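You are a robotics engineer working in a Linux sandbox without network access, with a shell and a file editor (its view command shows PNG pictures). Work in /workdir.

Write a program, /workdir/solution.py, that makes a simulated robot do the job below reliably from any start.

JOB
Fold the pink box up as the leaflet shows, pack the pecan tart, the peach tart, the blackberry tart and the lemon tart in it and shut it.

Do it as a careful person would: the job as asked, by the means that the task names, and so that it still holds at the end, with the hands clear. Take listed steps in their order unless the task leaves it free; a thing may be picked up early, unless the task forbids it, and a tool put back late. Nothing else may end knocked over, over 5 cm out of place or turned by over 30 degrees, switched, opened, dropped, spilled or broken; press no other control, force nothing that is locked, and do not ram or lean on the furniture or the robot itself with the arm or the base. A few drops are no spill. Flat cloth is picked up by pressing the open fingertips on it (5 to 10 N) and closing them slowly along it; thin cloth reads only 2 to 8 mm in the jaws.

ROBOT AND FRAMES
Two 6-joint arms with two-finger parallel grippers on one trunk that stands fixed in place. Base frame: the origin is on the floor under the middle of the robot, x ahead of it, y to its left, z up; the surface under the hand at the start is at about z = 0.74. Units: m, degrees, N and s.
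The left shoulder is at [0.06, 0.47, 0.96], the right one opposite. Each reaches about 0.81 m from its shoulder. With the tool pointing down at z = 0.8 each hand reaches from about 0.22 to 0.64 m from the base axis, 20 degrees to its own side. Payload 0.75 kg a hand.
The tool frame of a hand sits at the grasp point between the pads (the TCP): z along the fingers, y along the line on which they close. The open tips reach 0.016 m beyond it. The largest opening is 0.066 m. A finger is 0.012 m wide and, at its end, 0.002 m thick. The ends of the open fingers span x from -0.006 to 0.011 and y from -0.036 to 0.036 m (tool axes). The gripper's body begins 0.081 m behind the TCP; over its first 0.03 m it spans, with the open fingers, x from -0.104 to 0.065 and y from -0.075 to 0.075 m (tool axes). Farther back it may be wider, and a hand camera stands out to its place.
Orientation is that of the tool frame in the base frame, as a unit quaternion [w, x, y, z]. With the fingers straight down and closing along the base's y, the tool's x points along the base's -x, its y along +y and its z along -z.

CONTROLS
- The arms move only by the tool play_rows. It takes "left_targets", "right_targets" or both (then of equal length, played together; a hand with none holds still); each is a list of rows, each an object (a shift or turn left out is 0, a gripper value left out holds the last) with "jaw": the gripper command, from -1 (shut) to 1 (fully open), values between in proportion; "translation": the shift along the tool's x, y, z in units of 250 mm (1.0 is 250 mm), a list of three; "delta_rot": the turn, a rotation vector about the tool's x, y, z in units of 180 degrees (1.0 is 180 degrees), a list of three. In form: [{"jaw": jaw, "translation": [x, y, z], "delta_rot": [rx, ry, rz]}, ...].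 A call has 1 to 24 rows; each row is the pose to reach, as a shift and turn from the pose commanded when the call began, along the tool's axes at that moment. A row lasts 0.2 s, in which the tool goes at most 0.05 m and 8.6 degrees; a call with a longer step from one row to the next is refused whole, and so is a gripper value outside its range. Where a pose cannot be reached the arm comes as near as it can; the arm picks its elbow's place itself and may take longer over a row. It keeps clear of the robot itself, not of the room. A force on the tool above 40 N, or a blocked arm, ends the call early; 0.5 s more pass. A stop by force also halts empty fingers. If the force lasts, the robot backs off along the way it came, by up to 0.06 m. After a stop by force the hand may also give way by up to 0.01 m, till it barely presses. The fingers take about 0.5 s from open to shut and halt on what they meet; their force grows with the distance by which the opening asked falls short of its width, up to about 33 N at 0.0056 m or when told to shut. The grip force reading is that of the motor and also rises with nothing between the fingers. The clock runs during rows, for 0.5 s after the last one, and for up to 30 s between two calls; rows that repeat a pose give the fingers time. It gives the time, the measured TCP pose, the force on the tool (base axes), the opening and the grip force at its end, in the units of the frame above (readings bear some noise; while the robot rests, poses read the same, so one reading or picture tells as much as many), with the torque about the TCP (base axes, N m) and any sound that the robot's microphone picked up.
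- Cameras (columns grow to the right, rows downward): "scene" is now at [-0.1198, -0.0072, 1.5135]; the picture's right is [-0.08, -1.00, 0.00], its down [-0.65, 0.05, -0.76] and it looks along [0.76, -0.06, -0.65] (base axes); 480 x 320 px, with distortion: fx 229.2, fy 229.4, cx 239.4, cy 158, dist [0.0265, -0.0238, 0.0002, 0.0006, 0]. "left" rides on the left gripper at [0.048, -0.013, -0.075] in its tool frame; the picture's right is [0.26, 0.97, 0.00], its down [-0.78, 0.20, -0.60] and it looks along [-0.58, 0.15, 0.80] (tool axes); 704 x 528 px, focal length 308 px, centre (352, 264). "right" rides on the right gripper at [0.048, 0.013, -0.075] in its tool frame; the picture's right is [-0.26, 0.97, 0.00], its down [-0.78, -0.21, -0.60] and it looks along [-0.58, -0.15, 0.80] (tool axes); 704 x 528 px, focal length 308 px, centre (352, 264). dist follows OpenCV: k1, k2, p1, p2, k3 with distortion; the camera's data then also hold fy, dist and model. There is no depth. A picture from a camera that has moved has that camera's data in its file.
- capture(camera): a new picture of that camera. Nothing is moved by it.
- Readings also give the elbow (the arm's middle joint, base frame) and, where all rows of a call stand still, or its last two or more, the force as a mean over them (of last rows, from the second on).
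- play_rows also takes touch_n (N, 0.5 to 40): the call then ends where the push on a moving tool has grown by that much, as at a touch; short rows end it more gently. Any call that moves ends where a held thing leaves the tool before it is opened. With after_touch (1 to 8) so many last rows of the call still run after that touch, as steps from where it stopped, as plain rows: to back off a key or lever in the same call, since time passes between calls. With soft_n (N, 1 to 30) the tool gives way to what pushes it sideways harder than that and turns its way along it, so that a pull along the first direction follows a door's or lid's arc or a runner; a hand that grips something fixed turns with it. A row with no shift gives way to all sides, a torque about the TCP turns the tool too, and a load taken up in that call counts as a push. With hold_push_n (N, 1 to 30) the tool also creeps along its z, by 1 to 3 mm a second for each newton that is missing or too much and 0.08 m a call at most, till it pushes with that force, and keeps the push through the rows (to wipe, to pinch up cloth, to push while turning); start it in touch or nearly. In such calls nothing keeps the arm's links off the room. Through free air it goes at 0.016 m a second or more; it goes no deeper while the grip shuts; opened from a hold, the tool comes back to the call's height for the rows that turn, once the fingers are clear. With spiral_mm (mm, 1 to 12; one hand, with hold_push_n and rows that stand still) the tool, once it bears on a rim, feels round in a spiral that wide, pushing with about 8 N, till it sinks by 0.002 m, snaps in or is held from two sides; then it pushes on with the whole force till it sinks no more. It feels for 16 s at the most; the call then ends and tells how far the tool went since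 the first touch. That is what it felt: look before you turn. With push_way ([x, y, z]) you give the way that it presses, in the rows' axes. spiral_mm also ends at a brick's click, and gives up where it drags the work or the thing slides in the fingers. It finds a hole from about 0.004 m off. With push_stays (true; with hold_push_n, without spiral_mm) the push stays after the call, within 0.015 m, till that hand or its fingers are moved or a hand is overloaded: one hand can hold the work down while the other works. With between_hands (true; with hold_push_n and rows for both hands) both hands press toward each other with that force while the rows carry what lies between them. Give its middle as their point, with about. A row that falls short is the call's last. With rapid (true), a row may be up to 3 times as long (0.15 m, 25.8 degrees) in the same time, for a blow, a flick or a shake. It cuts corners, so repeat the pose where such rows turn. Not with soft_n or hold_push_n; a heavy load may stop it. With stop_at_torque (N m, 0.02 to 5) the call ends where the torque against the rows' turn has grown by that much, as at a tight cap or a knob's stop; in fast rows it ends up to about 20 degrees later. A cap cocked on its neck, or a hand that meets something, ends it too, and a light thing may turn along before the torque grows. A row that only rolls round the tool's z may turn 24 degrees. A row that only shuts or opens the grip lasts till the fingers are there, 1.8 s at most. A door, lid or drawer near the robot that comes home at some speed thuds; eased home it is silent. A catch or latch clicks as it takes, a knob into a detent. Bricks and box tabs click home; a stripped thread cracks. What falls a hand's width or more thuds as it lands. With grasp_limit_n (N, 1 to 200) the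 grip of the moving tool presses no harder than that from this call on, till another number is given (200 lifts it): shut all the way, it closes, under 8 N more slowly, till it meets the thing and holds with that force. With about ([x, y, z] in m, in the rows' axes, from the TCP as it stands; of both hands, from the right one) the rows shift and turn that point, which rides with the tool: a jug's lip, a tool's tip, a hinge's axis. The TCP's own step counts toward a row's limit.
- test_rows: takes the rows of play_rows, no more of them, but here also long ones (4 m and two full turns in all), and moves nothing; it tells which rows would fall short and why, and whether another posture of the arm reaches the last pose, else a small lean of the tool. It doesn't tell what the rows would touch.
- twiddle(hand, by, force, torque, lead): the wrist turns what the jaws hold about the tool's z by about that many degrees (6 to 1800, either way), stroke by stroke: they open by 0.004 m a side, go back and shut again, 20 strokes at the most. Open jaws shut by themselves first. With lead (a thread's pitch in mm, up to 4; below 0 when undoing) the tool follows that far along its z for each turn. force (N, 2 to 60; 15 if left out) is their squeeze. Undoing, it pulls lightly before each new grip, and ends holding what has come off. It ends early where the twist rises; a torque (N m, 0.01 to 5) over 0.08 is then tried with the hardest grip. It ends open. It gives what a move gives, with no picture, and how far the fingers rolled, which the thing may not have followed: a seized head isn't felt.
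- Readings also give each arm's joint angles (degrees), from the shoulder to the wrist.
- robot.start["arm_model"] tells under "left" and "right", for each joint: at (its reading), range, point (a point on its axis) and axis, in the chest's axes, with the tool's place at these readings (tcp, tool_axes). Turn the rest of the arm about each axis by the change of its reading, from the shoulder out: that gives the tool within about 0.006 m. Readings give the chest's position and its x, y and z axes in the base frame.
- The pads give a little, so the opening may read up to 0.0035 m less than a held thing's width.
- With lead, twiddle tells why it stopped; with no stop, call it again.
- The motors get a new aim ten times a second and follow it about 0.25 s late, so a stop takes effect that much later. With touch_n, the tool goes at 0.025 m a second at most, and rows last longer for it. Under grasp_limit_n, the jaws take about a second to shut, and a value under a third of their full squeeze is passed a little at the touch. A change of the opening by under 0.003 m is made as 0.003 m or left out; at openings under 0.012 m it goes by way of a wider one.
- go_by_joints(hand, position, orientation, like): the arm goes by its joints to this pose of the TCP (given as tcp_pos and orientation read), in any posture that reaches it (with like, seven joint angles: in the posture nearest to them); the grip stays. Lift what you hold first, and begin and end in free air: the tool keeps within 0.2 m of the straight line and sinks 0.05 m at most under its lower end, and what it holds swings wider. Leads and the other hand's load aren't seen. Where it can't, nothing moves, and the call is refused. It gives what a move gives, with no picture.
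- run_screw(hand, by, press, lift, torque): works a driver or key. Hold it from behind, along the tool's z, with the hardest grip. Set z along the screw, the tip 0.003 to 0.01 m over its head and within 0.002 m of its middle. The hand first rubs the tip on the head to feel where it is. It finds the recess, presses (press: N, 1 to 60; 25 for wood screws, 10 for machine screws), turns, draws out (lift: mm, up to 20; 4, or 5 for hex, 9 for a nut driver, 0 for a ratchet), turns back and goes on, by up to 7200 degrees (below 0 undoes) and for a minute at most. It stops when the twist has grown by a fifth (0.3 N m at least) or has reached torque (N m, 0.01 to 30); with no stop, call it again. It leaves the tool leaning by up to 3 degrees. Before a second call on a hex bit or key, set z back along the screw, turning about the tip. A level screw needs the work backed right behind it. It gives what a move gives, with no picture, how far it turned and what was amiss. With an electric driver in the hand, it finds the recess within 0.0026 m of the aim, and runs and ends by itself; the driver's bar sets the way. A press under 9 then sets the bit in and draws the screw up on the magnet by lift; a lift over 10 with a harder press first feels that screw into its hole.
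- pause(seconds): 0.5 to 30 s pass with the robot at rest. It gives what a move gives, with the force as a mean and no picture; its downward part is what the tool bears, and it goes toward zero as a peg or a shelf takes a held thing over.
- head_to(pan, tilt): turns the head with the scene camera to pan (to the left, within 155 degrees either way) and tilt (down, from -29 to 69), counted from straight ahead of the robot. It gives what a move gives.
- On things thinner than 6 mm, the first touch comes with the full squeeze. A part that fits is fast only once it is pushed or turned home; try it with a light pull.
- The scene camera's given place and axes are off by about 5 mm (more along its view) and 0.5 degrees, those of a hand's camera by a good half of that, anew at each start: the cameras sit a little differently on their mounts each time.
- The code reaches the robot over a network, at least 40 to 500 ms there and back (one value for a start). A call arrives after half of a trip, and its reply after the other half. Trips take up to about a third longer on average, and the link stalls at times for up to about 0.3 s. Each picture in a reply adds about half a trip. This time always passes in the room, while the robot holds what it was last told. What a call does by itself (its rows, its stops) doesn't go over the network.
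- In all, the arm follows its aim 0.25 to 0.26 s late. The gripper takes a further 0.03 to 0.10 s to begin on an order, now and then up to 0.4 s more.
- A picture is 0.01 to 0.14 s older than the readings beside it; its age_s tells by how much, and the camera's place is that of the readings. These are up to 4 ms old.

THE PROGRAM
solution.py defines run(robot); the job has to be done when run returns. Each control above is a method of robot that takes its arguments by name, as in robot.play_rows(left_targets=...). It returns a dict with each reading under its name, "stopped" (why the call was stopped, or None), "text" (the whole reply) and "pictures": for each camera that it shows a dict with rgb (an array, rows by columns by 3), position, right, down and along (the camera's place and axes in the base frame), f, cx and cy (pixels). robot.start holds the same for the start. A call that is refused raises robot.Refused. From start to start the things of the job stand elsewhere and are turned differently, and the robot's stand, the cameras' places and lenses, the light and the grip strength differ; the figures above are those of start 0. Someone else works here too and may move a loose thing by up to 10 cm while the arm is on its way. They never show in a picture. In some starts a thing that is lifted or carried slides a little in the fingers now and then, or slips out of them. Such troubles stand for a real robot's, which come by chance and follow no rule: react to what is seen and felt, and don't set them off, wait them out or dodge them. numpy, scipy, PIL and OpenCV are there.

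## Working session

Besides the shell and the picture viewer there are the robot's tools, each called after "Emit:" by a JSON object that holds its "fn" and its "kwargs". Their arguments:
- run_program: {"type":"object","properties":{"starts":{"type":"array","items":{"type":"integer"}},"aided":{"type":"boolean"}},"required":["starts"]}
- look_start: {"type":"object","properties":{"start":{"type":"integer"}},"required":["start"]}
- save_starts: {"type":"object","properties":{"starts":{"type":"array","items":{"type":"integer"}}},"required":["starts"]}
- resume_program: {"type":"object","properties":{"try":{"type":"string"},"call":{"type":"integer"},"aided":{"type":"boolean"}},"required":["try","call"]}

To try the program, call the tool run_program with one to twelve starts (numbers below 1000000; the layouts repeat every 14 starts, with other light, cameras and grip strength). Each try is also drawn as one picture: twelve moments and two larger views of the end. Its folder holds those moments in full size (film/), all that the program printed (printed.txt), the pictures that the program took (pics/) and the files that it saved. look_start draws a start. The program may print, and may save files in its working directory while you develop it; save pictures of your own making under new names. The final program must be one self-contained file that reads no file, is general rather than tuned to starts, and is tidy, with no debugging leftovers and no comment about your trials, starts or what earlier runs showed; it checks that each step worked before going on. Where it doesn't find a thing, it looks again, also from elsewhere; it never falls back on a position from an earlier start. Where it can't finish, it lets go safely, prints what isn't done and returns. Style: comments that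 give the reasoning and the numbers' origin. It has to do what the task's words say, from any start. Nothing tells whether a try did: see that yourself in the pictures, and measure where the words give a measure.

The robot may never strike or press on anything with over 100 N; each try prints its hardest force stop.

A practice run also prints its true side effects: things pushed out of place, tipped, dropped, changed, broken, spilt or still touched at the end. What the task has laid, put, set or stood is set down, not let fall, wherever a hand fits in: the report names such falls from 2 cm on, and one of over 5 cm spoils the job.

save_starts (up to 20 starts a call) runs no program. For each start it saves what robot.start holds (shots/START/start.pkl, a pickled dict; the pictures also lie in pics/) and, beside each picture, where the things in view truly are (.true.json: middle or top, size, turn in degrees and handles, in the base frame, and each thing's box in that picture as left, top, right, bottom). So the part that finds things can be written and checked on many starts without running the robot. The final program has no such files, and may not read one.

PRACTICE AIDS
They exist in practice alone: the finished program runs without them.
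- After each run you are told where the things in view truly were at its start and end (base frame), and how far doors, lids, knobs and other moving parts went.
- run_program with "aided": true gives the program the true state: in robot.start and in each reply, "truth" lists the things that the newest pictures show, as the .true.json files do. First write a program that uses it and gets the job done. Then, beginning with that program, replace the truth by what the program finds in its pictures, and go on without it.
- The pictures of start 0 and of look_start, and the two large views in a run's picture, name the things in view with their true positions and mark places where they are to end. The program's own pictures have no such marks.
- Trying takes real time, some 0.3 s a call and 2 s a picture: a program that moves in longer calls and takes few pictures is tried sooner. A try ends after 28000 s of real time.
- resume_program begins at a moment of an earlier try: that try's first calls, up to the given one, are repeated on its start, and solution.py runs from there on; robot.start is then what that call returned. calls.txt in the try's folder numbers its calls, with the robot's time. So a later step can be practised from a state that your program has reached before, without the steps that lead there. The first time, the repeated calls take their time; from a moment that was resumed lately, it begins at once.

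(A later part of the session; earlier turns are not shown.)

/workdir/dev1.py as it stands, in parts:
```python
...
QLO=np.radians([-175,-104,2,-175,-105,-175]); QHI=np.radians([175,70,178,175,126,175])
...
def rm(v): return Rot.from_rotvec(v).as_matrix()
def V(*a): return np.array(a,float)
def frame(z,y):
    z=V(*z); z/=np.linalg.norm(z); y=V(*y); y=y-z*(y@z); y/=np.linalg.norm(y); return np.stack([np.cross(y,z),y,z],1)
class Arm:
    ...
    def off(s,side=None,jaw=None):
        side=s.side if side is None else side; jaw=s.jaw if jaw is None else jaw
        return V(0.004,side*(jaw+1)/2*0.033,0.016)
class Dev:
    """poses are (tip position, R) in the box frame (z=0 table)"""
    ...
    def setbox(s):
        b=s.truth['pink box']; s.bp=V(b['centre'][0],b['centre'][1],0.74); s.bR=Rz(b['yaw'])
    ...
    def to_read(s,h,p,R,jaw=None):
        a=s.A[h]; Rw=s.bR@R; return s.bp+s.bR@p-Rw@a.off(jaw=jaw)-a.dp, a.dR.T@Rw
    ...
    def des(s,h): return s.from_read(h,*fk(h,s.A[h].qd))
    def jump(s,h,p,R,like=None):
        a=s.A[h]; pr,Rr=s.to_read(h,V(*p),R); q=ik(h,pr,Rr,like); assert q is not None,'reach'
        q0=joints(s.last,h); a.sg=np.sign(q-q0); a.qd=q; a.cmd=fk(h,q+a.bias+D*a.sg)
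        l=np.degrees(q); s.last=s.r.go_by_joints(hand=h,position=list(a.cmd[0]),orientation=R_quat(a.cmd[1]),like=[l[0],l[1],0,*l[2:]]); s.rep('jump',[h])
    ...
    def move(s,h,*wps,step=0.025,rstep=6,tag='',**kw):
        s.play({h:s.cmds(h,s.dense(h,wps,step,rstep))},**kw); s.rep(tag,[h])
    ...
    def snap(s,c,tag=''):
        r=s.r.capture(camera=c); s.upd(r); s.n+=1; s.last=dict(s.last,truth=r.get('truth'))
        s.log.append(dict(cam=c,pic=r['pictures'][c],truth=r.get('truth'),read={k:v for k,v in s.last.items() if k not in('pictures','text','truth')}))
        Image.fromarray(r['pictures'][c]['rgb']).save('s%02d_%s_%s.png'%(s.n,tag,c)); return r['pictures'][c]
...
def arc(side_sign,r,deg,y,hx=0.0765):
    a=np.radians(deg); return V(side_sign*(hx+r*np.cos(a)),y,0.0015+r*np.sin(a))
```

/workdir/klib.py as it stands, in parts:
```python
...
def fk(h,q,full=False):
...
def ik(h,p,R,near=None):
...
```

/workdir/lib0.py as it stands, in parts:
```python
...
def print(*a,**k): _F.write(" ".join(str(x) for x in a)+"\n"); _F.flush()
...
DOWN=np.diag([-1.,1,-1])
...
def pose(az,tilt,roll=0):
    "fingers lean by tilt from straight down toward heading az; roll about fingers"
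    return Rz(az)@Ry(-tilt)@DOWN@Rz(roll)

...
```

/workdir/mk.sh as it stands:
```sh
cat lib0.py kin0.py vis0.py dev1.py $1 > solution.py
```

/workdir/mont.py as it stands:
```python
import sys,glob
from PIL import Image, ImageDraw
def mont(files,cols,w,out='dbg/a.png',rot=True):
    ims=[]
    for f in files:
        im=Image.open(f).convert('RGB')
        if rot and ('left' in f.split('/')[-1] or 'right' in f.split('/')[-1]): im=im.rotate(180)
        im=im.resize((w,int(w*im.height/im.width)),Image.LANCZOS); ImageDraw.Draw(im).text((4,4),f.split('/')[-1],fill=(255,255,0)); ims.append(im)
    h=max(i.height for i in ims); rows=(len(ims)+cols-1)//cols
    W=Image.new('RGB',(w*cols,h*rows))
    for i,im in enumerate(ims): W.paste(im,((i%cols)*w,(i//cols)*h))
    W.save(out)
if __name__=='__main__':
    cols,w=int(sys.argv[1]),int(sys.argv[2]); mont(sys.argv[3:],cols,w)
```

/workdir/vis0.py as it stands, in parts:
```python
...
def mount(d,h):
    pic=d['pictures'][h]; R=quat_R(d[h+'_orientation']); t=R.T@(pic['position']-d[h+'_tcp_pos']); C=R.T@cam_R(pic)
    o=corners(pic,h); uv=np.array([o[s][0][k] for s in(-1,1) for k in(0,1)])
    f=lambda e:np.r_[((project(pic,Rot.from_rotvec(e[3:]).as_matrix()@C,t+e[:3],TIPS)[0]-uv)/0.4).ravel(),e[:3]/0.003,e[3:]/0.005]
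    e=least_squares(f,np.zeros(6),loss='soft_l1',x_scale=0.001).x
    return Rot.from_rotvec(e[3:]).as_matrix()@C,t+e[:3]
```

```bash
cd /workdir && cut -c1-110 runs/019*/log.txt | head -70
```

```text
jump   L want [-96  30  69] err 1.3 -2.1 2.0 F 6 -5 -3 w65.9  box469,258,741 y24
calib left 189 [0.3 1.  0.3] [0.4 0.8 2.3]
calib left 173 [ 0.7  1.5 -0.7] [0.4 0.8 2.3]
== PINCH -0.0 0.011000000000000003
press  L want [-98  30   1] err 1.3 -0.3 0.3 F 6 -4 14 w65.7  box469,258,741 y24
squeeze L want [-96  30   2] err -4.6 -0.2 -0.7 F -5 1 11 w54.5  box468,257,741 y24
t9 a12 w61 L want [-96  30   8] err -3.3 0.3 -2.2 F -7 2 18 w53.8 LS=14 box468,257,741 y24
t19 a24 w61 L want [-94  30  14] err -3.1 0.4 -3.4 F -10 2 18 w53.2 LS=24 box468,257,741 y24
t29 a36 w60 L want [-92  30  18] err -4.1 0.8 -4.4 F -9 0 21 w51.9 LS=34 box468,257,741 y23
t40 a48 w58 L want [-88  30  22] err -4.6 0.5 -4.8 F -10 -0 22 w51.2 LS=44 box468,257,741 y23
later  L want [-43  30  76] err 0.9 0.4 0.3 F 0 -0 -4 w65.9 LS=19 box472,259,741 y23
== PINCH 18.9 0.013749646699795191
press  L want [-96  30   1] err 1.6 -0.8 0.6 F 3 -1 12 w65.4 LS=19 box472,259,741 y23
squeeze L want [-94  30   1] err -2.9 -0.6 -0.5 F -5 2 13 w55.0 LS=19 box471,258,741 y23
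t9 a30 w60 L want [-93  30   8] err -1.8 0.0 -2.1 F -6 2 19 w53.6 LS=33 box471,258,741 y23
t18 a42 w59 L want [-91  30  13] err -1.9 0.4 -3.0 F -8 2 18 w52.4 LS=44 box471,258,741 y23
t28 a54 w57 L want [-88  30  17] err -4.2 0.5 -4.1 F -9 1 20 w48.6 LS=54 box471,258,741 y23
t37 a66 w55 L want [-85  30  20] err -7.8 0.8 -5.0 F -12 1 24 w44.5 LS=62 box471,258,741 y23
later  L want [-42  30  75] err 0.5 0.2 -0.0 F 1 0 -3 w65.9 LS=31 box481,260,741 y22
== PINCH 30.799999999999997 0.018193045256536117
press  L want [-91  30   1] err 1.5 -0.0 0.4 F 4 -1 18 w65.7 LS=31 box481,260,741 y22
squeeze L want [-89  30   1] err -3.9 -0.1 -0.7 F -6 1 19 w57.1 LS=31 box479,259,741 y22
t8 a42 w60 L want [-88  30   7] err -2.3 0.4 -1.7 F -7 4 19 w52.8 LS=44 box479,259,741 y22
t16 a54 w57 L want [-86  30  11] err -2.4 0.8 -2.5 F -4 1 20 w50.5 LS=56 box479,259,741 y22
t25 a66 w54 L want [-83  30  15] err -2.3 1.1 -3.2 F -10 3 21 w47.7 LS=67 box480,259,741 y22
t33 a78 w51 L want [-80  30  17] err 1.2 0.9 -6.9 F 0 -1 16 w32.8 LS=93 box480,259,741 y22
t42 a90 w47 L want [-76  30  19] err 3.7 6.7 -15.8 F -4 0 5 w2.4 LS=128 box481,262,741 y21
later  L want [-29  30  71] err -0.0 0.9 -1.9 F -8 2 2 w65.9 LS=69 box494,258,741 y22
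== CLOSE 0
press  L want [-101   30    2] err 2.2 -0.1 -0.1 F -1 1 15 w65.9 LS=69 box494,258,741 y22
w40    L want [-88  30   2] err -3.3 -0.1 -0.2 F -7 4 15 w49.0 LS=69 box493,258,741 y22
w25    L want [-81  30   2] err -3.0 0.2 -0.2 F -7 1 15 w32.1 LS=69 box492,257,741 y22
w12    L want [-74  30   2] err -2.0 0.1 -0.2 F -6 2 16 w16.0 LS=80 box492,256,741 y22
grip   L want [-76  30  18] err -0.2 0.9 -0.1 F 5 -3 -5 w2.2 LS=86 RS=1 box494,258,749 y22 TILT3
open   L want [-76  30  18] err 0.5 -0.3 1.4 F 6 -4 -3 w65.5 LS=69 RS=1 box494,257,741 y23
up     L want [-76  30  88] err 0.6 0.1 1.4 F 1 -0 -5 w65.5 LS=69 RS=1 box494,257,741 y23
later  L want [-76  30  88] err 1.5 -1.3 3.9 F 2 -1 -4 w65.5 LS=69 RS=1 box494,257,741 y23
== CLOSE 15
press  L want [-101   30    0] err 2.7 -0.6 1.8 F -1 1 20 w65.2 LS=69 RS=1 box494,257,741 y23
w40    L want [-88  30   2] err -2.5 -0.2 -0.1 F -6 0 14 w48.2 LS=69 RS=1 box493,257,741 y22
w25    L want [-81  30   2] err 0.3 -0.2 -0.2 F -4 2 14 w24.8 LS=69 RS=1 box492,256,741 y22
w12    L want [-74  30   2] err -0.8 0.1 -0.1 F -4 2 11 w13.2 LS=82 RS=1 box492,256,741 y22
grip   L want [-77  30  18] err -0.9 2.0 -1.3 F 2 -1 -5 w2.2 LS=86 RS=1 box492,259,750 y23 TILT4
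t15    L want [-72  30  18] err -1.8 -1.0 0.0 F -8 4 3 w2.4 LS=99 RS=1 box495,255,751 y23 TILT5
open   L want [-72  30  18] err -0.7 -1.9 0.0 F -7 3 2 w65.9 LS=69 RS=1 box495,255,742 y23
up     L want [-54  30  86] err -0.9 -0.2 0.4 F -0 -0 -5 w65.9 LS=69 RS=1 box495,255,742 y23
later  L want [-54  30  86] err 1.6 -1.7 4.1 F 1 -0 -2 w65.9 LS=69 RS=1 box495,255,742 y23
== CLOSE 30
press  L want [-101   30    0] err 2.5 -0.5 1.5 F -2 1 20 w65.7 LS=69 RS=1 box496,255,741 y23
w40    L want [-88  30   2] err -2.2 -0.1 0.1 F -6 3 17 w48.2 LS=69 RS=1 box495,255,741 y23
w25    L want [-81  30   2] err -1.7 -0.4 0.0 F -7 4 17 w31.4 LS=69 RS=1 box494,254,741 y22
w12    L want [-74  30   2] err -0.8 -0.3 0.0 F -7 3 16 w15.5 LS=80 RS=1 box494,254,741 y22
grip   L want [-76  30  18] err 0.9 1.8 -0.2 F 4 -2 -6 w2.4 LS=86 RS=1 box495,256,750 y23 TILT4
t15    L want [-72  30  18] err -1.7 -0.3 -0.6 F -8 4 2 w2.4 LS=100 RS=1 box497,253,750 y23 TILT4
t30    L want [-68  30  16] err -1.9 -0.9 -0.5 F -8 3 3 w2.5 LS=113 BW=-1 RS=2 box500,253,750 y22 TILT4
open   L want [-68  30  16] err -3.7 -1.6 2.1 F -10 3 7 w64.5 LS=69 RS=1 box502,254,741 y22
up     L want [-33  30  77] err 0.1 0.8 -2.0 F 2 -0 -4 w65.7 LS=69 RS=1 box502,255,741 y21
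later  L want [-33  30  77] err 2.7 -0.4 2.5 F -0 -0 -3 w65.7 LS=69 RS=1 box502,255,741 y21
== CLOSE 45
press  L want [-101   30    0] err 3.3 0.0 1.8 F -2 2 20 w65.1 LS=69 RS=1 box503,255,741 y21
w40    L want [-88  30   2] err -0.6 0.4 0.3 F -5 2 15 w46.5 LS=69 RS=1 box502,255,741 y21
w25    L want [-81  30   2] err -0.7 0.8 0.2 F -4 3 12 w31.1 LS=69 RS=1 box502,255,741 y21
w12    L want [-74  30   2] err 0.2 0.5 0.0 F -4 3 16 w15.5 LS=80 RS=1 box502,254,741 y21
grip   L want [-76  30  18] err 1.1 2.3 0.2 F 3 -2 -6 w2.4 LS=87 RS=1 box502,257,748 y21 TILT3
t15    L want [-72  30  18] err -1.1 -0.7 -0.5 F -7 5 2 w2.4 LS=101 RS=1 box503,253,748 y21 TILT3
t30    L want [-68  30  16] err -1.0 -0.5 -0.6 F -10 3 2 w2.4 LS=116 RS=1 box506,254,747 y20 TILT3
t45    L want [-64  30  14] err -0.7 -0.7 -1.1 F -11 4 3 w2.5 LS=130 BW=-1 RS=2 box508,254,746 y20 TILT2
open   L want [-64  30  14] err -5.2 -5.4 9.7 F -12 3 18 w63.6 LS=73 RS=1 box512,254,741 y19
up     L want [-15  30  63] err 0.8 0.7 -1.4 F -12 2 2 w65.9 LS=72 box537,268,742 y18
later  L want [-15  30  63] err 1.7 0.3 -1.6 F -7 1 1 w65.9 LS=72 box537,268,742 y18
```

```bash
cd /workdir
cat > e8.py <<'EOF'
def run(robot):
    d=Dev(robot)
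    h='left'; a=d.A[h]; a.side=0
    R=frame([0,0,-1],[1,0,0])
    d.jump(h,[-0.11,0.0,0.09],R); d.move(h,([-0.11,0,0.09],R,-1)); d.snap(h); d.setbox(); a.dp=V(0.0005,0.0015,0); a.dR=rm(np.radians([0.4,0.8,2.3]))
    d.move(h,([-0.11,0,0.042],),tag='by')
    for b in(70,76,82,88,94,100,110,120):
        d.move(h,(arc(-1,0.044,b-4,0),),tag='b%d'%b)
    d.snap(h,'push')
    d.move(h,(d.des(h)[0]+[0,0,0.04],),tag='up'); d.setbox()
    # holder
    g='right'
    d.move(h,([-0.12,0,0.1],))
    d.snap('scene','end')
EOF
sh mk.sh e8.py; grep -n pause runs/019_start3/calls.txt | head -3
```

```text
23:23 30.2 s pause
43:43 57.7 s pause
64:64 88.0 s pause
```

Emit:
{"fn": "resume_program", "kwargs": {"try": "019_start3", "call": 65, "aided": true}}

```text
start 3: the program ran to its end; ended at 105 s after 16 calls; force stops 0; side effects: none; picture: runs/020_start3/film.png
truly, at the start (base frame, m): pink box middle [0.469, 0.258, 0.741], turned 24.0 degrees; pecan tart middle [0.511, -0.235, 0.755], turned -88.0 degrees; pink box inside top [0.468, 0.26, 0.743], turned 24.0 degrees; peach tart middle [0.514, -0.317, 0.755], turned -51.0 degrees; blackberry tart middle [0.601, -0.231, 0.755], turned -14.0 degrees; lemon tart middle [0.604, -0.313, 0.755], turned 23.0 degrees; small baking sheet middle [0.558, -0.274, 0.744], turned -88.0 degrees; pink box left front ear middle [0.419, 0.119, 0.741], turned to -0.0 degrees (shut 90.0, open 0.0); pink box left side middle [0.375, 0.217, 0.741], turned to -0.0 degrees (shut 90.0, open 0.0); pink box front wall middle [0.512, 0.16, 0.741], turned to -0.0 degrees (shut 90.0, open 0.0); pink box wall top middle [0.524, 0.134, 0.741], turned to -0.0 degrees (shut 90.0, open 0.0); pink box left back ear middle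 [0.333, 0.315, 0.741], turned to 0.0 degrees (shut 90.0, open 0.0); pink box inner wall middle [0.535, 0.108, 0.741], turned to 0.0 degrees (shut 90.0, open 0.0)
truly, at the end (base frame, m): pink box middle [0.504, 0.265, 0.742], turned 20.0 degrees; pecan tart middle [0.511, -0.235, 0.755], turned -88.0 degrees; pink box inside top [0.503, 0.267, 0.743], turned 20.0 degrees; peach tart middle [0.514, -0.317, 0.755], turned -51.0 degrees; blackberry tart middle [0.601, -0.231, 0.755], turned -14.0 degrees; lemon tart middle [0.604, -0.313, 0.755], turned 23.0 degrees; pink box left side middle [0.423, 0.236, 0.766], turned to 69.2 degrees (shut 90.0, open 0.0); pink box left front ear middle [0.459, 0.135, 0.765], turned to -0.0 degrees (shut 90.0, open 0.0); pink box left back ear middle [0.387, 0.337, 0.766], turned to 0.0 degrees (shut 90.0, open 0.0); pink box front wall middle [0.54, 0.164, 0.742], turned to 0.2 degrees (shut 90.0, open 0.0); pink box back wall middle [0.467, 0.366, 0.742], turned to -0.5 degrees (shut 90.0, open 0.0); pink box wall top middle [0.55, 0.137, 0.742], turned to 0.0 degrees (shut 90.0, open 0.0); pink box inner wall middle [0.559, 0.11, 0.742], turned to 0.0 degrees (shut 90.0, open 0.0); pink box right side middle [0.6, 0.3, 0.742], turned to 0.5 degrees (shut 90.0, open 0.0); pink box left lid wing middle [0.345, 0.434, 0.742], turned to 0.2 degrees (shut 90.0, open 0.0); small baking sheet middle [0.558, -0.274, 0.744], turned -88.0 degrees
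truly, parts that move: pink box left front ear turns from 90 (shut) to 0 (open) degrees: -0 at the start, -0 to -0 on the way, -0 at the end; pink box left side turns from 90 (shut) to 0 (open) degrees: -0 at the start, -0 to 127.8 on the way, 69.2 at the end; pink box front wall turns from 90 (shut) to 0 (open) degrees: -0 at the start, -0 to 0.5 on the way, 0.2 at the end; pink box wall top turns from 90 (shut) to 0 (open) degrees: -0 at the start, -0 to -0 on the way, 0 at the end; pink box left back ear turns from 90 (shut) to 0 (open) degrees: 0 at the start, 0 to 0 on the way, 0 at the end; pink box inner wall turns from 90 (shut) to 0 (open) degrees: 0 at the start, 0 to 0 on the way, 0 at the end; pink box back wall turns from 90 (shut) to 0 (open) degrees: -0 at the start, -0.7 to 0.6 on the way, -0.5 at the end; pink box left lid wing turns from 90 (shut) to 0 (open) degrees: 0 at the start, 0 to 0.2 on the way, 0.2 at the end
```

```bash
cd /workdir && cut -c1-110 runs/020*/log.txt | head -70
```

```text
jump   L want [-110    0   90] err 1.8 -0.8 1.5 F 7 -5 -2 w65.9 LS=69 box494,258,741 y22
by     L want [-110    0   42] err 2.8 -0.0 0.3 F 1 -0 2 w0.0 LS=69 RFE=1 box494,258,741 y22
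b70    L want [-94   0  42] err -2.9 0.1 -0.4 F -6 4 2 w0.0 LS=72 RFE=1 box494,258,741 y22
b76    L want [-90   0  43] err -3.0 0.1 -0.8 F -7 5 2 w0.0 LS=77 RFE=1 box494,258,741 y22
b82    L want [-86   0  45] err -2.5 0.1 -1.0 F -6 5 3 w0.0 LS=83 RFE=1 box494,258,741 y22
b88    L want [-81   0  45] err -3.7 -0.1 -1.4 F -7 4 2 w0.0 LS=87 RFE=1 box494,258,741 y22
b94    L want [-76   0  45] err -3.8 0.4 -1.1 F -7 4 2 w0.0 LS=89 RFE=1 box497,259,742 y22
b100   L want [-72   0  45] err -3.0 0.4 -1.3 F -7 3 2 w0.0 LS=95 RFE=1 box497,259,741 y22
b110   L want [-64   0  44] err -3.3 -0.4 -0.4 F -8 5 2 w0.0 LS=102 RFE=1 box498,259,741 y22
b120   L want [-57   0  41] err -3.4 -0.8 -0.9 F -8 5 3 w0.0 LS=110 RFE=1 box498,259,741 y22
up     L want [-57   0  81] err -1.3 0.1 -0.7 F -1 -1 -4 w0.0 LS=92 BW=-1 RFE=1 box504,262,765 y21 TILT11
```

```bash
cd /workdir && ls runs/020_start3/film runs/020_start3/*.png; python3 mont.py 3 560 runs/020_start3/s02* $(ls runs/020_start3/film/* | tail -5)
```

```text
runs/020_start3/film.png
runs/020_start3/s01__left.png
runs/020_start3/s02_push_left.png
runs/020_start3/s03_end_scene.png

runs/020_start3/film:
00_0s.png
01_11s.png
02_22s.png
03_28s.png
04_38s.png
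05_52s.png
06_64s.png
07_74s.png
08_85s.png
09_92s.png
10_103s.png
11_105s.png
```

View /workdir/dbg/a.png

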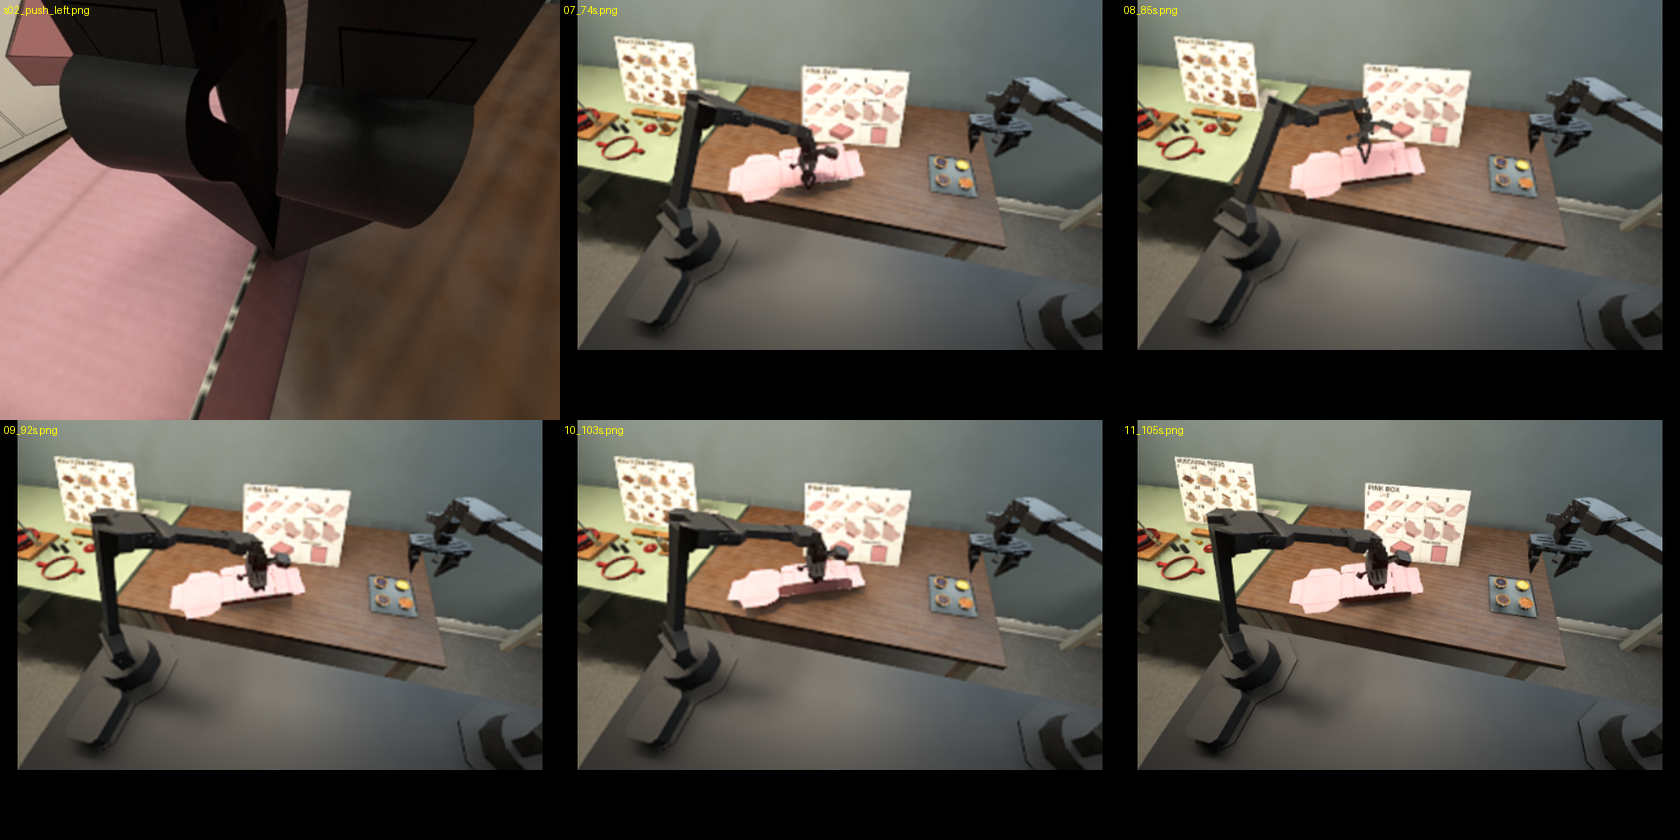

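```bash
cd /workdir
python3 rect.py && python3 -c "
from PIL import Image
im=Image.open('dbg/a.png'); print(im.size)"
```

```text
(1620, 1700)
```

View /workdir/dbg/a.png

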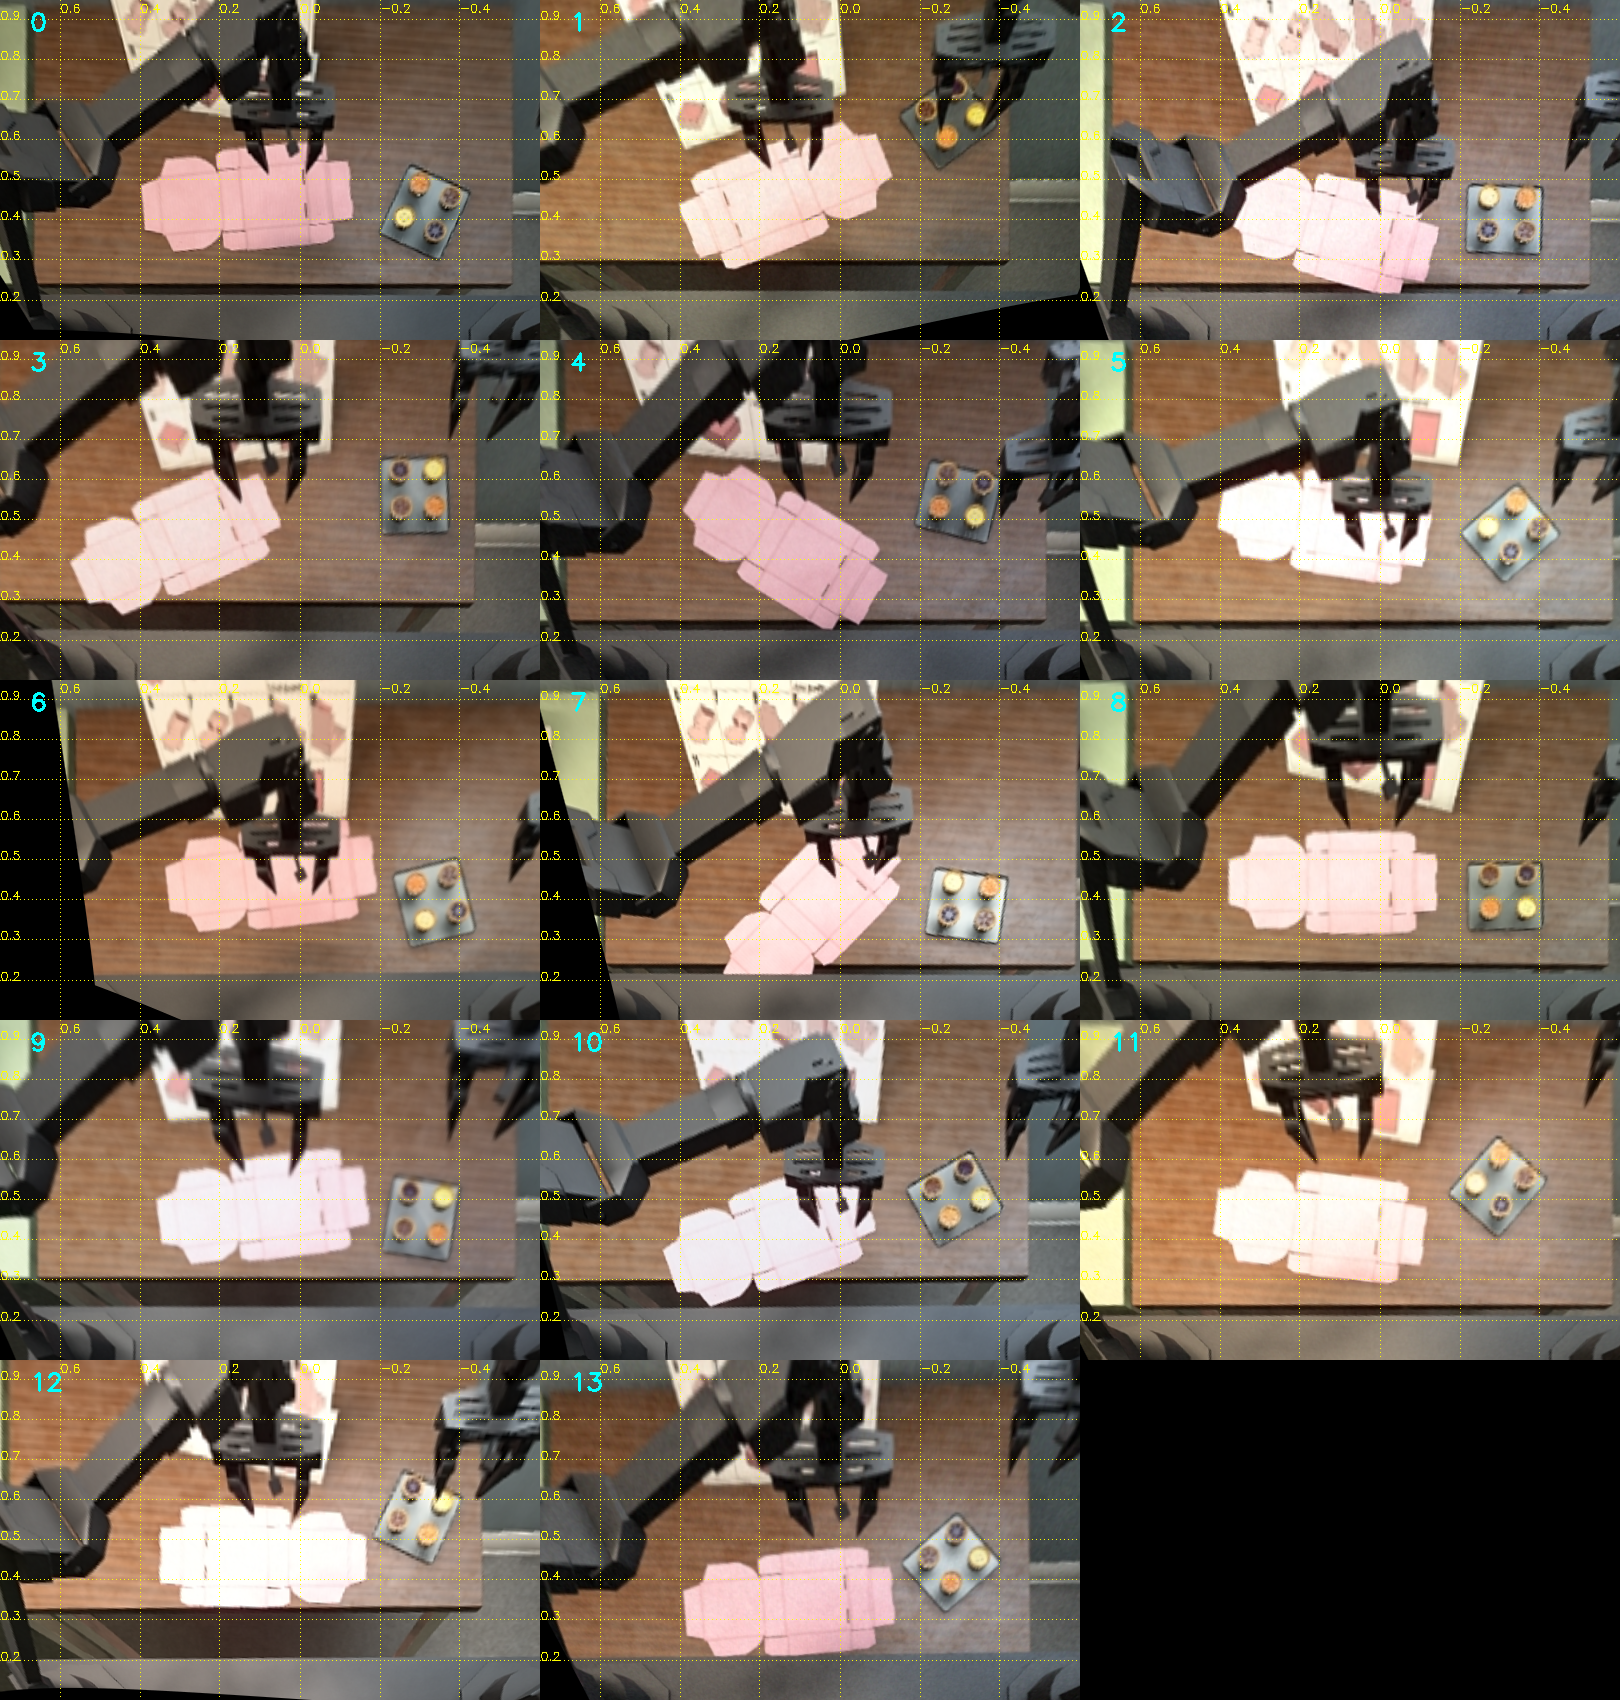

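```bash
cd /workdir
cat > e9.py <<'EOF'
def run(robot):
    d=Dev(robot); rng=np.random.default_rng(1); n=0
    for h in('left','right'):
        a=d.A[h]; n=0
        for k in range(3000):
            p=V(rng.uniform(-0.12,0.1),rng.uniform(-0.15,0.25),rng.uniform(0.09,0.14)); R=pose(rng.uniform(-180,180),rng.uniform(0,45),rng.uniform(-180,180))
            pr,Rr=d.to_read(h,p,R); q=ik(h,pr,Rr)
            if q is None or (q<QLO+0.1).any() or (q>QHI-0.12).any() or q[2]<0.4 or abs(q[4])<0.3 or abs(q[3])>1.6: continue
            w=fk(h,q,True)[4]
            if w[0]<0.27 or w[0]>0.56 or pr[0]<0.3 or pr[0]>0.55: continue
            C,c=d.mount[h]; t=p+R@(c-a.off()); al=R@C[:,2]
            if al[2]>-0.55: continue
            g=t-al*t[2]/al[2]
            if abs(g[0])>0.1 or not -0.15<g[1]<0.28: continue
            try: d.jump(h,p,R)
            except robot.Refused: continue
            d.snap(h); n+=1
            if n>=(24 if h=='left' else 12): break
        d.jump(h,d.bR.T@(V(0.35,0.45*(1 if h=='left' else -1),1.0)-d.bp),d.bR.T@DOWN)
    pickle.dump((d.log,d.mount,d.truth['pink box']),open('log.pkl','wb'))
EOF
sh mk.sh e9.py
```

```text
(no output)
```

Emit:
{"fn": "run_program", "kwargs": {"starts": [0,10,8], "aided": true}}

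```text
start 0: the program ran to its end; ended at 100 s after 74 calls; force stops 0; side effects: none; picture: runs/021_start0/film.png
truly, at the start (base frame, m): pink box middle [0.462, 0.066, 0.741], turned 5.0 degrees; pecan tart middle [0.445, -0.363, 0.755], turned 66.0 degrees; pink box inside top [0.462, 0.067, 0.743], turned 5.0 degrees; peach tart middle [0.479, -0.288, 0.755], turned 103.0 degrees; blackberry tart middle [0.363, -0.326, 0.755], turned 140.0 degrees; lemon tart middle [0.397, -0.251, 0.755], turned 177.0 degrees; pink box left side middle [0.361, 0.057, 0.741], turned to -0.0 degrees (shut 90.0, open 0.0); pink box left front ear middle [0.37, -0.05, 0.741], turned to -0.0 degrees (shut 90.0, open 0.0); pink box front wall middle [0.472, -0.041, 0.741], turned to -0.0 degrees (shut 90.0, open 0.0); pink box left back ear middle [0.352, 0.163, 0.741], turned to 0.0 degrees (shut 90.0, open 0.0); pink box wall top middle [0.474, -0.07, 0.741], turned to -0.0 degrees (shut 90.0, open 0.0); pink box inner wall middle [0.477, -0.098, 0.741], turned to 0.0 degrees (shut 90.0, open 0.0); small baking sheet middle [0.421, -0.307, 0.744], turned 66.0 degrees; pink box back wall middle [0.453, 0.173, 0.741], turned to -0.0 degrees (shut 90.0, open 0.0); pink box right side middle [0.564, 0.075, 0.741], turned to -0.0 degrees (shut 90.0, open 0.0); pink box right front ear middle [0.573, -0.033, 0.741], turned to -0.0 degrees (shut 90.0, open 0.0)
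truly, at the end (base frame, m): pink box middle [0.462, 0.066, 0.741], turned 5.0 degrees; pecan tart middle [0.445, -0.363, 0.755], turned 66.0 degrees; pink box inside top [0.462, 0.067, 0.743], turned 5.0 degrees; peach tart middle [0.479, -0.288, 0.755], turned 103.0 degrees; blackberry tart middle [0.363, -0.326, 0.755], turned 140.0 degrees; lemon tart middle [0.397, -0.251, 0.755], turned 177.0 degrees; pink box lid flap middle [0.436, 0.371, 0.741], turned to 0.0 degrees (shut 90.0, open 0.0); small baking sheet middle [0.421, -0.307, 0.744], turned 66.0 degrees; pink box left lid wing middle [0.353, 0.27, 0.741], turned to 0.0 degrees (shut 90.0, open 0.0); pink box lid middle [0.444, 0.274, 0.741], turned to 0.0 degrees (shut 90.0, open 0.0); pink box right lid wing middle [0.535, 0.285, 0.741], turned to 0.0 degrees (shut 90.0, open 0.0); pink box left back ear middle [0.352, 0.163, 0.741], turned to 0.0 degrees (shut 90.0, open 0.0); pink box back wall middle [0.453, 0.173, 0.741], turned to -0.0 degrees (shut 90.0, open 0.0); pink box right back ear middle [0.555, 0.181, 0.741], turned to 0.0 degrees (shut 90.0, open 0.0)
truly, parts that move: pink box left side turns from 90 (shut) to 0 (open) degrees: -0 at the start, -0 to -0 on the way, -0 at the end; pink box left front ear turns from 90 (shut) to 0 (open) degrees: -0 at the start, -0 to -0 on the way, -0 at the end; pink box front wall turns from 90 (shut) to 0 (open) degrees: -0 at the start, -0 to -0 on the way, -0 at the end; pink box left back ear turns from 90 (shut) to 0 (open) degrees: 0 at the start, 0 to 0 on the way, 0 at the end; pink box wall top turns from 90 (shut) to 0 (open) degrees: -0 at the start, -0 to -0 on the way, -0 at the end; pink box inner wall turns from 90 (shut) to 0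 (open) degrees: 0 at the start, 0 to 0 on the way, 0 at the end; pink box back wall turns from 90 (shut) to 0 (open) degrees: -0 at the start, -0 to -0 on the way, -0 at the end; pink box right side turns from 90 (shut) to 0 (open) degrees: -0 at the start, -0 to -0 on the way, -0 at the end

start 10: the program ran to its end; ended at 132 s after 74 calls; force stops 0; side effects: none; picture: runs/021_start10/film.png
truly, at the start (base frame, m): pink box middle [0.419, 0.103, 0.741], turned 18.0 degrees; pecan tart middle [0.499, -0.234, 0.755], turned -151.0 degrees; pink box inside top [0.418, 0.104, 0.743], turned 18.0 degrees; peach tart middle [0.427, -0.274, 0.755], turned -114.0 degrees; blackberry tart middle [0.542, -0.312, 0.755], turned -77.0 degrees; lemon tart middle [0.471, -0.352, 0.755], turned -40.0 degrees; pink box left front ear middle [0.356, -0.031, 0.741], turned to -0.0 degrees (shut 90.0, open 0.0); pink box left side middle [0.322, 0.071, 0.741], turned to -0.0 degrees (shut 90.0, open 0.0); pink box front wall middle [0.452, 0.001, 0.741], turned to -0.0 degrees (shut 90.0, open 0.0); pink box wall top middle [0.462, -0.026, 0.741], turned to -0.0 degrees (shut 90.0, open 0.0); pink box left back ear middle [0.288, 0.172, 0.741], turned to 0.0 degrees (shut 90.0, open 0.0); pink box inner wall middle [0.47, -0.053, 0.741], turned to -0.0 degrees (shut 90.0, open 0.0); small baking sheet middle [0.485, -0.293, 0.744], turned -151.0 degrees; pink box back wall middle [0.385, 0.205, 0.741], turned to -0.0 degrees (shut 90.0, open 0.0); pink box right front ear middle [0.549, 0.033, 0.741], turned to -0.0 degrees (shut 90.0, open 0.0); pink box right side middle [0.515, 0.135, 0.741], turned to -0.0 degrees (shut 90.0, open 0.0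)
truly, at the end (base frame, m): pink box middle [0.419, 0.103, 0.741], turned 18.0 degrees; pecan tart middle [0.499, -0.234, 0.755], turned -151.0 degrees; pink box inside top [0.418, 0.104, 0.743], turned 18.0 degrees; peach tart middle [0.427, -0.274, 0.755], turned -114.0 degrees; blackberry tart middle [0.542, -0.312, 0.755], turned -77.0 degrees; lemon tart middle [0.471, -0.352, 0.755], turned -40.0 degrees; pink box lid flap middle [0.322, 0.394, 0.741], turned to 0.0 degrees (shut 90.0, open 0.0); pink box right lid wing middle [0.438, 0.333, 0.741], turned to 0.0 degrees (shut 90.0, open 0.0); pink box lid middle [0.353, 0.301, 0.741], turned to -0.0 degrees (shut 90.0, open 0.0); pink box left lid wing middle [0.265, 0.276, 0.741], turned to 0.0 degrees (shut 90.0, open 0.0); small baking sheet middle [0.485, -0.293, 0.744], turned -151.0 degrees; pink box back wall middle [0.385, 0.205, 0.741], turned to -0.0 degrees (shut 90.0, open 0.0); pink box right back ear middle [0.482, 0.236, 0.741], turned to 0.0 degrees (shut 90.0, open 0.0); pink box left back ear middle [0.288, 0.172, 0.741], turned to 0.0 degrees (shut 90.0, open 0.0)
truly, parts that move: pink box left front ear turns from 90 (shut) to 0 (open) degrees: -0 at the start, -0 to -0 on the way, -0 at the end; pink box left side turns from 90 (shut) to 0 (open) degrees: -0 at the start, -0 to -0 on the way, -0 at the end; pink box front wall turns from 90 (shut) to 0 (open) degrees: -0 at the start, -0 to -0 on the way, -0 at the end; pink box wall top turns from 90 (shut) to 0 (open) degrees: -0 at the start, -0 to -0 on the way, -0 at the end; pink box left back ear turns from 90 (shut) to 0 (open) degrees: 0 at the start, 0 to 0 on the way, 0 at the end; pink box inner wall turns from 90 (shut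) to 0 (open) degrees: -0 at the start, -0 to -0 on the way, -0 at the end; pink box back wall turns from 90 (shut) to 0 (open) degrees: -0 at the start, -0 to -0 on the way, -0 at the end; pink box right front ear turns from 90 (shut) to 0 (open) degrees: -0 at the start, -0 to -0 on the way, -0 at the end

start 8: the program ran to its end; ended at 94 s after 74 calls; force stops 0; side effects: none; picture: runs/021_start8/film.png
truly, at the start (base frame, m): pink box middle [0.445, 0.049, 0.741], turned 1.0 degrees; pecan tart middle [0.453, -0.267, 0.755], turned -179.0 degrees; pink box inside top [0.445, 0.051, 0.743], turned 1.0 degrees; peach tart middle [0.371, -0.269, 0.755], turned -142.0 degrees; blackberry tart middle [0.455, -0.357, 0.755], turned -105.0 degrees; lemon tart middle [0.373, -0.359, 0.755], turned -68.0 degrees; small baking sheet middle [0.413, -0.313, 0.744], turned -179.0 degrees; pink box left side middle [0.343, 0.048, 0.741], turned to -0.0 degrees (shut 90.0, open 0.0); pink box left front ear middle [0.344, -0.059, 0.741], turned to -0.0 degrees (shut 90.0, open 0.0); pink box left back ear middle [0.342, 0.155, 0.741], turned to 0.0 degrees (shut 90.0, open 0.0); pink box front wall middle [0.446, -0.058, 0.741], turned to -0.0 degrees (shut 90.0, open 0.0); pink box wall top middle [0.446, -0.087, 0.741], turned to -0.0 degrees (shut 90.0, open 0.0); pink box inner wall middle [0.446, -0.115, 0.741], turned to 0.0 degrees (shut 90.0, open 0.0); pink box back wall middle [0.444, 0.157, 0.741], turned to -0.0 degrees (shut 90.0, open 0.0); pink box left lid wing middle [0.351, 0.261, 0.741], turned to 0.0 degrees (shut 90.0, open 0.0); pink box right side middle [0.547, 0.05, 0.741], turned to -0.0 degrees (shut 90.0,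 open 0.0)
truly, at the end (base frame, m): pink box middle [0.445, 0.049, 0.741], turned 1.0 degrees; pecan tart middle [0.453, -0.267, 0.755], turned -179.0 degrees; pink box inside top [0.445, 0.051, 0.743], turned 1.0 degrees; peach tart middle [0.371, -0.269, 0.755], turned -142.0 degrees; blackberry tart middle [0.455, -0.357, 0.755], turned -105.0 degrees; lemon tart middle [0.373, -0.359, 0.755], turned -68.0 degrees; pink box lid flap middle [0.442, 0.356, 0.741], turned to 0.0 degrees (shut 90.0, open 0.0); small baking sheet middle [0.413, -0.313, 0.744], turned -179.0 degrees; pink box left lid wing middle [0.351, 0.261, 0.741], turned to 0.0 degrees (shut 90.0, open 0.0); pink box lid middle [0.443, 0.259, 0.741], turned to 0.0 degrees (shut 90.0, open 0.0); pink box right lid wing middle [0.534, 0.263, 0.741], turned to 0.0 degrees (shut 90.0, open 0.0); pink box left back ear middle [0.342, 0.155, 0.741], turned to 0.0 degrees (shut 90.0, open 0.0); pink box back wall middle [0.444, 0.157, 0.741], turned to -0.0 degrees (shut 90.0, open 0.0); pink box inner wall middle [0.446, -0.115, 0.741], turned to 0.0 degrees (shut 90.0, open 0.0)
truly, parts that move: pink box left side turns from 90 (shut) to 0 (open) degrees: -0 at the start, -0 to -0 on the way, -0 at the end; pink box left front ear turns from 90 (shut) to 0 (open) degrees: -0 at the start, -0 to -0 on the way, -0 at the end; pink box left back ear turns from 90 (shut) to 0 (open) degrees: 0 at the start, 0 to 0 on the way, 0 at the end; pink box front wall turns from 90 (shut) to 0 (open) degrees: -0 at the start, -0 to -0 on the way, -0 at the end; pink box wall top turns from 90 (shut) to 0 (open) degrees: -0 at the start, -0 to -0 on the way, -0 at the end; pink box inner wall turns from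 90 (shut) to 0 (open) degrees: 0 at the start, 0 to 0 on the way, 0 at the end; pink box back wall turns from 90 (shut) to 0 (open) degrees: -0 at the start, -0 to -0 on the way, -0 at the end; pink box left lid wing turns from 90 (shut) to 0 (open) degrees: 0 at the start, 0 to 0 on the way, 0 at the end
```

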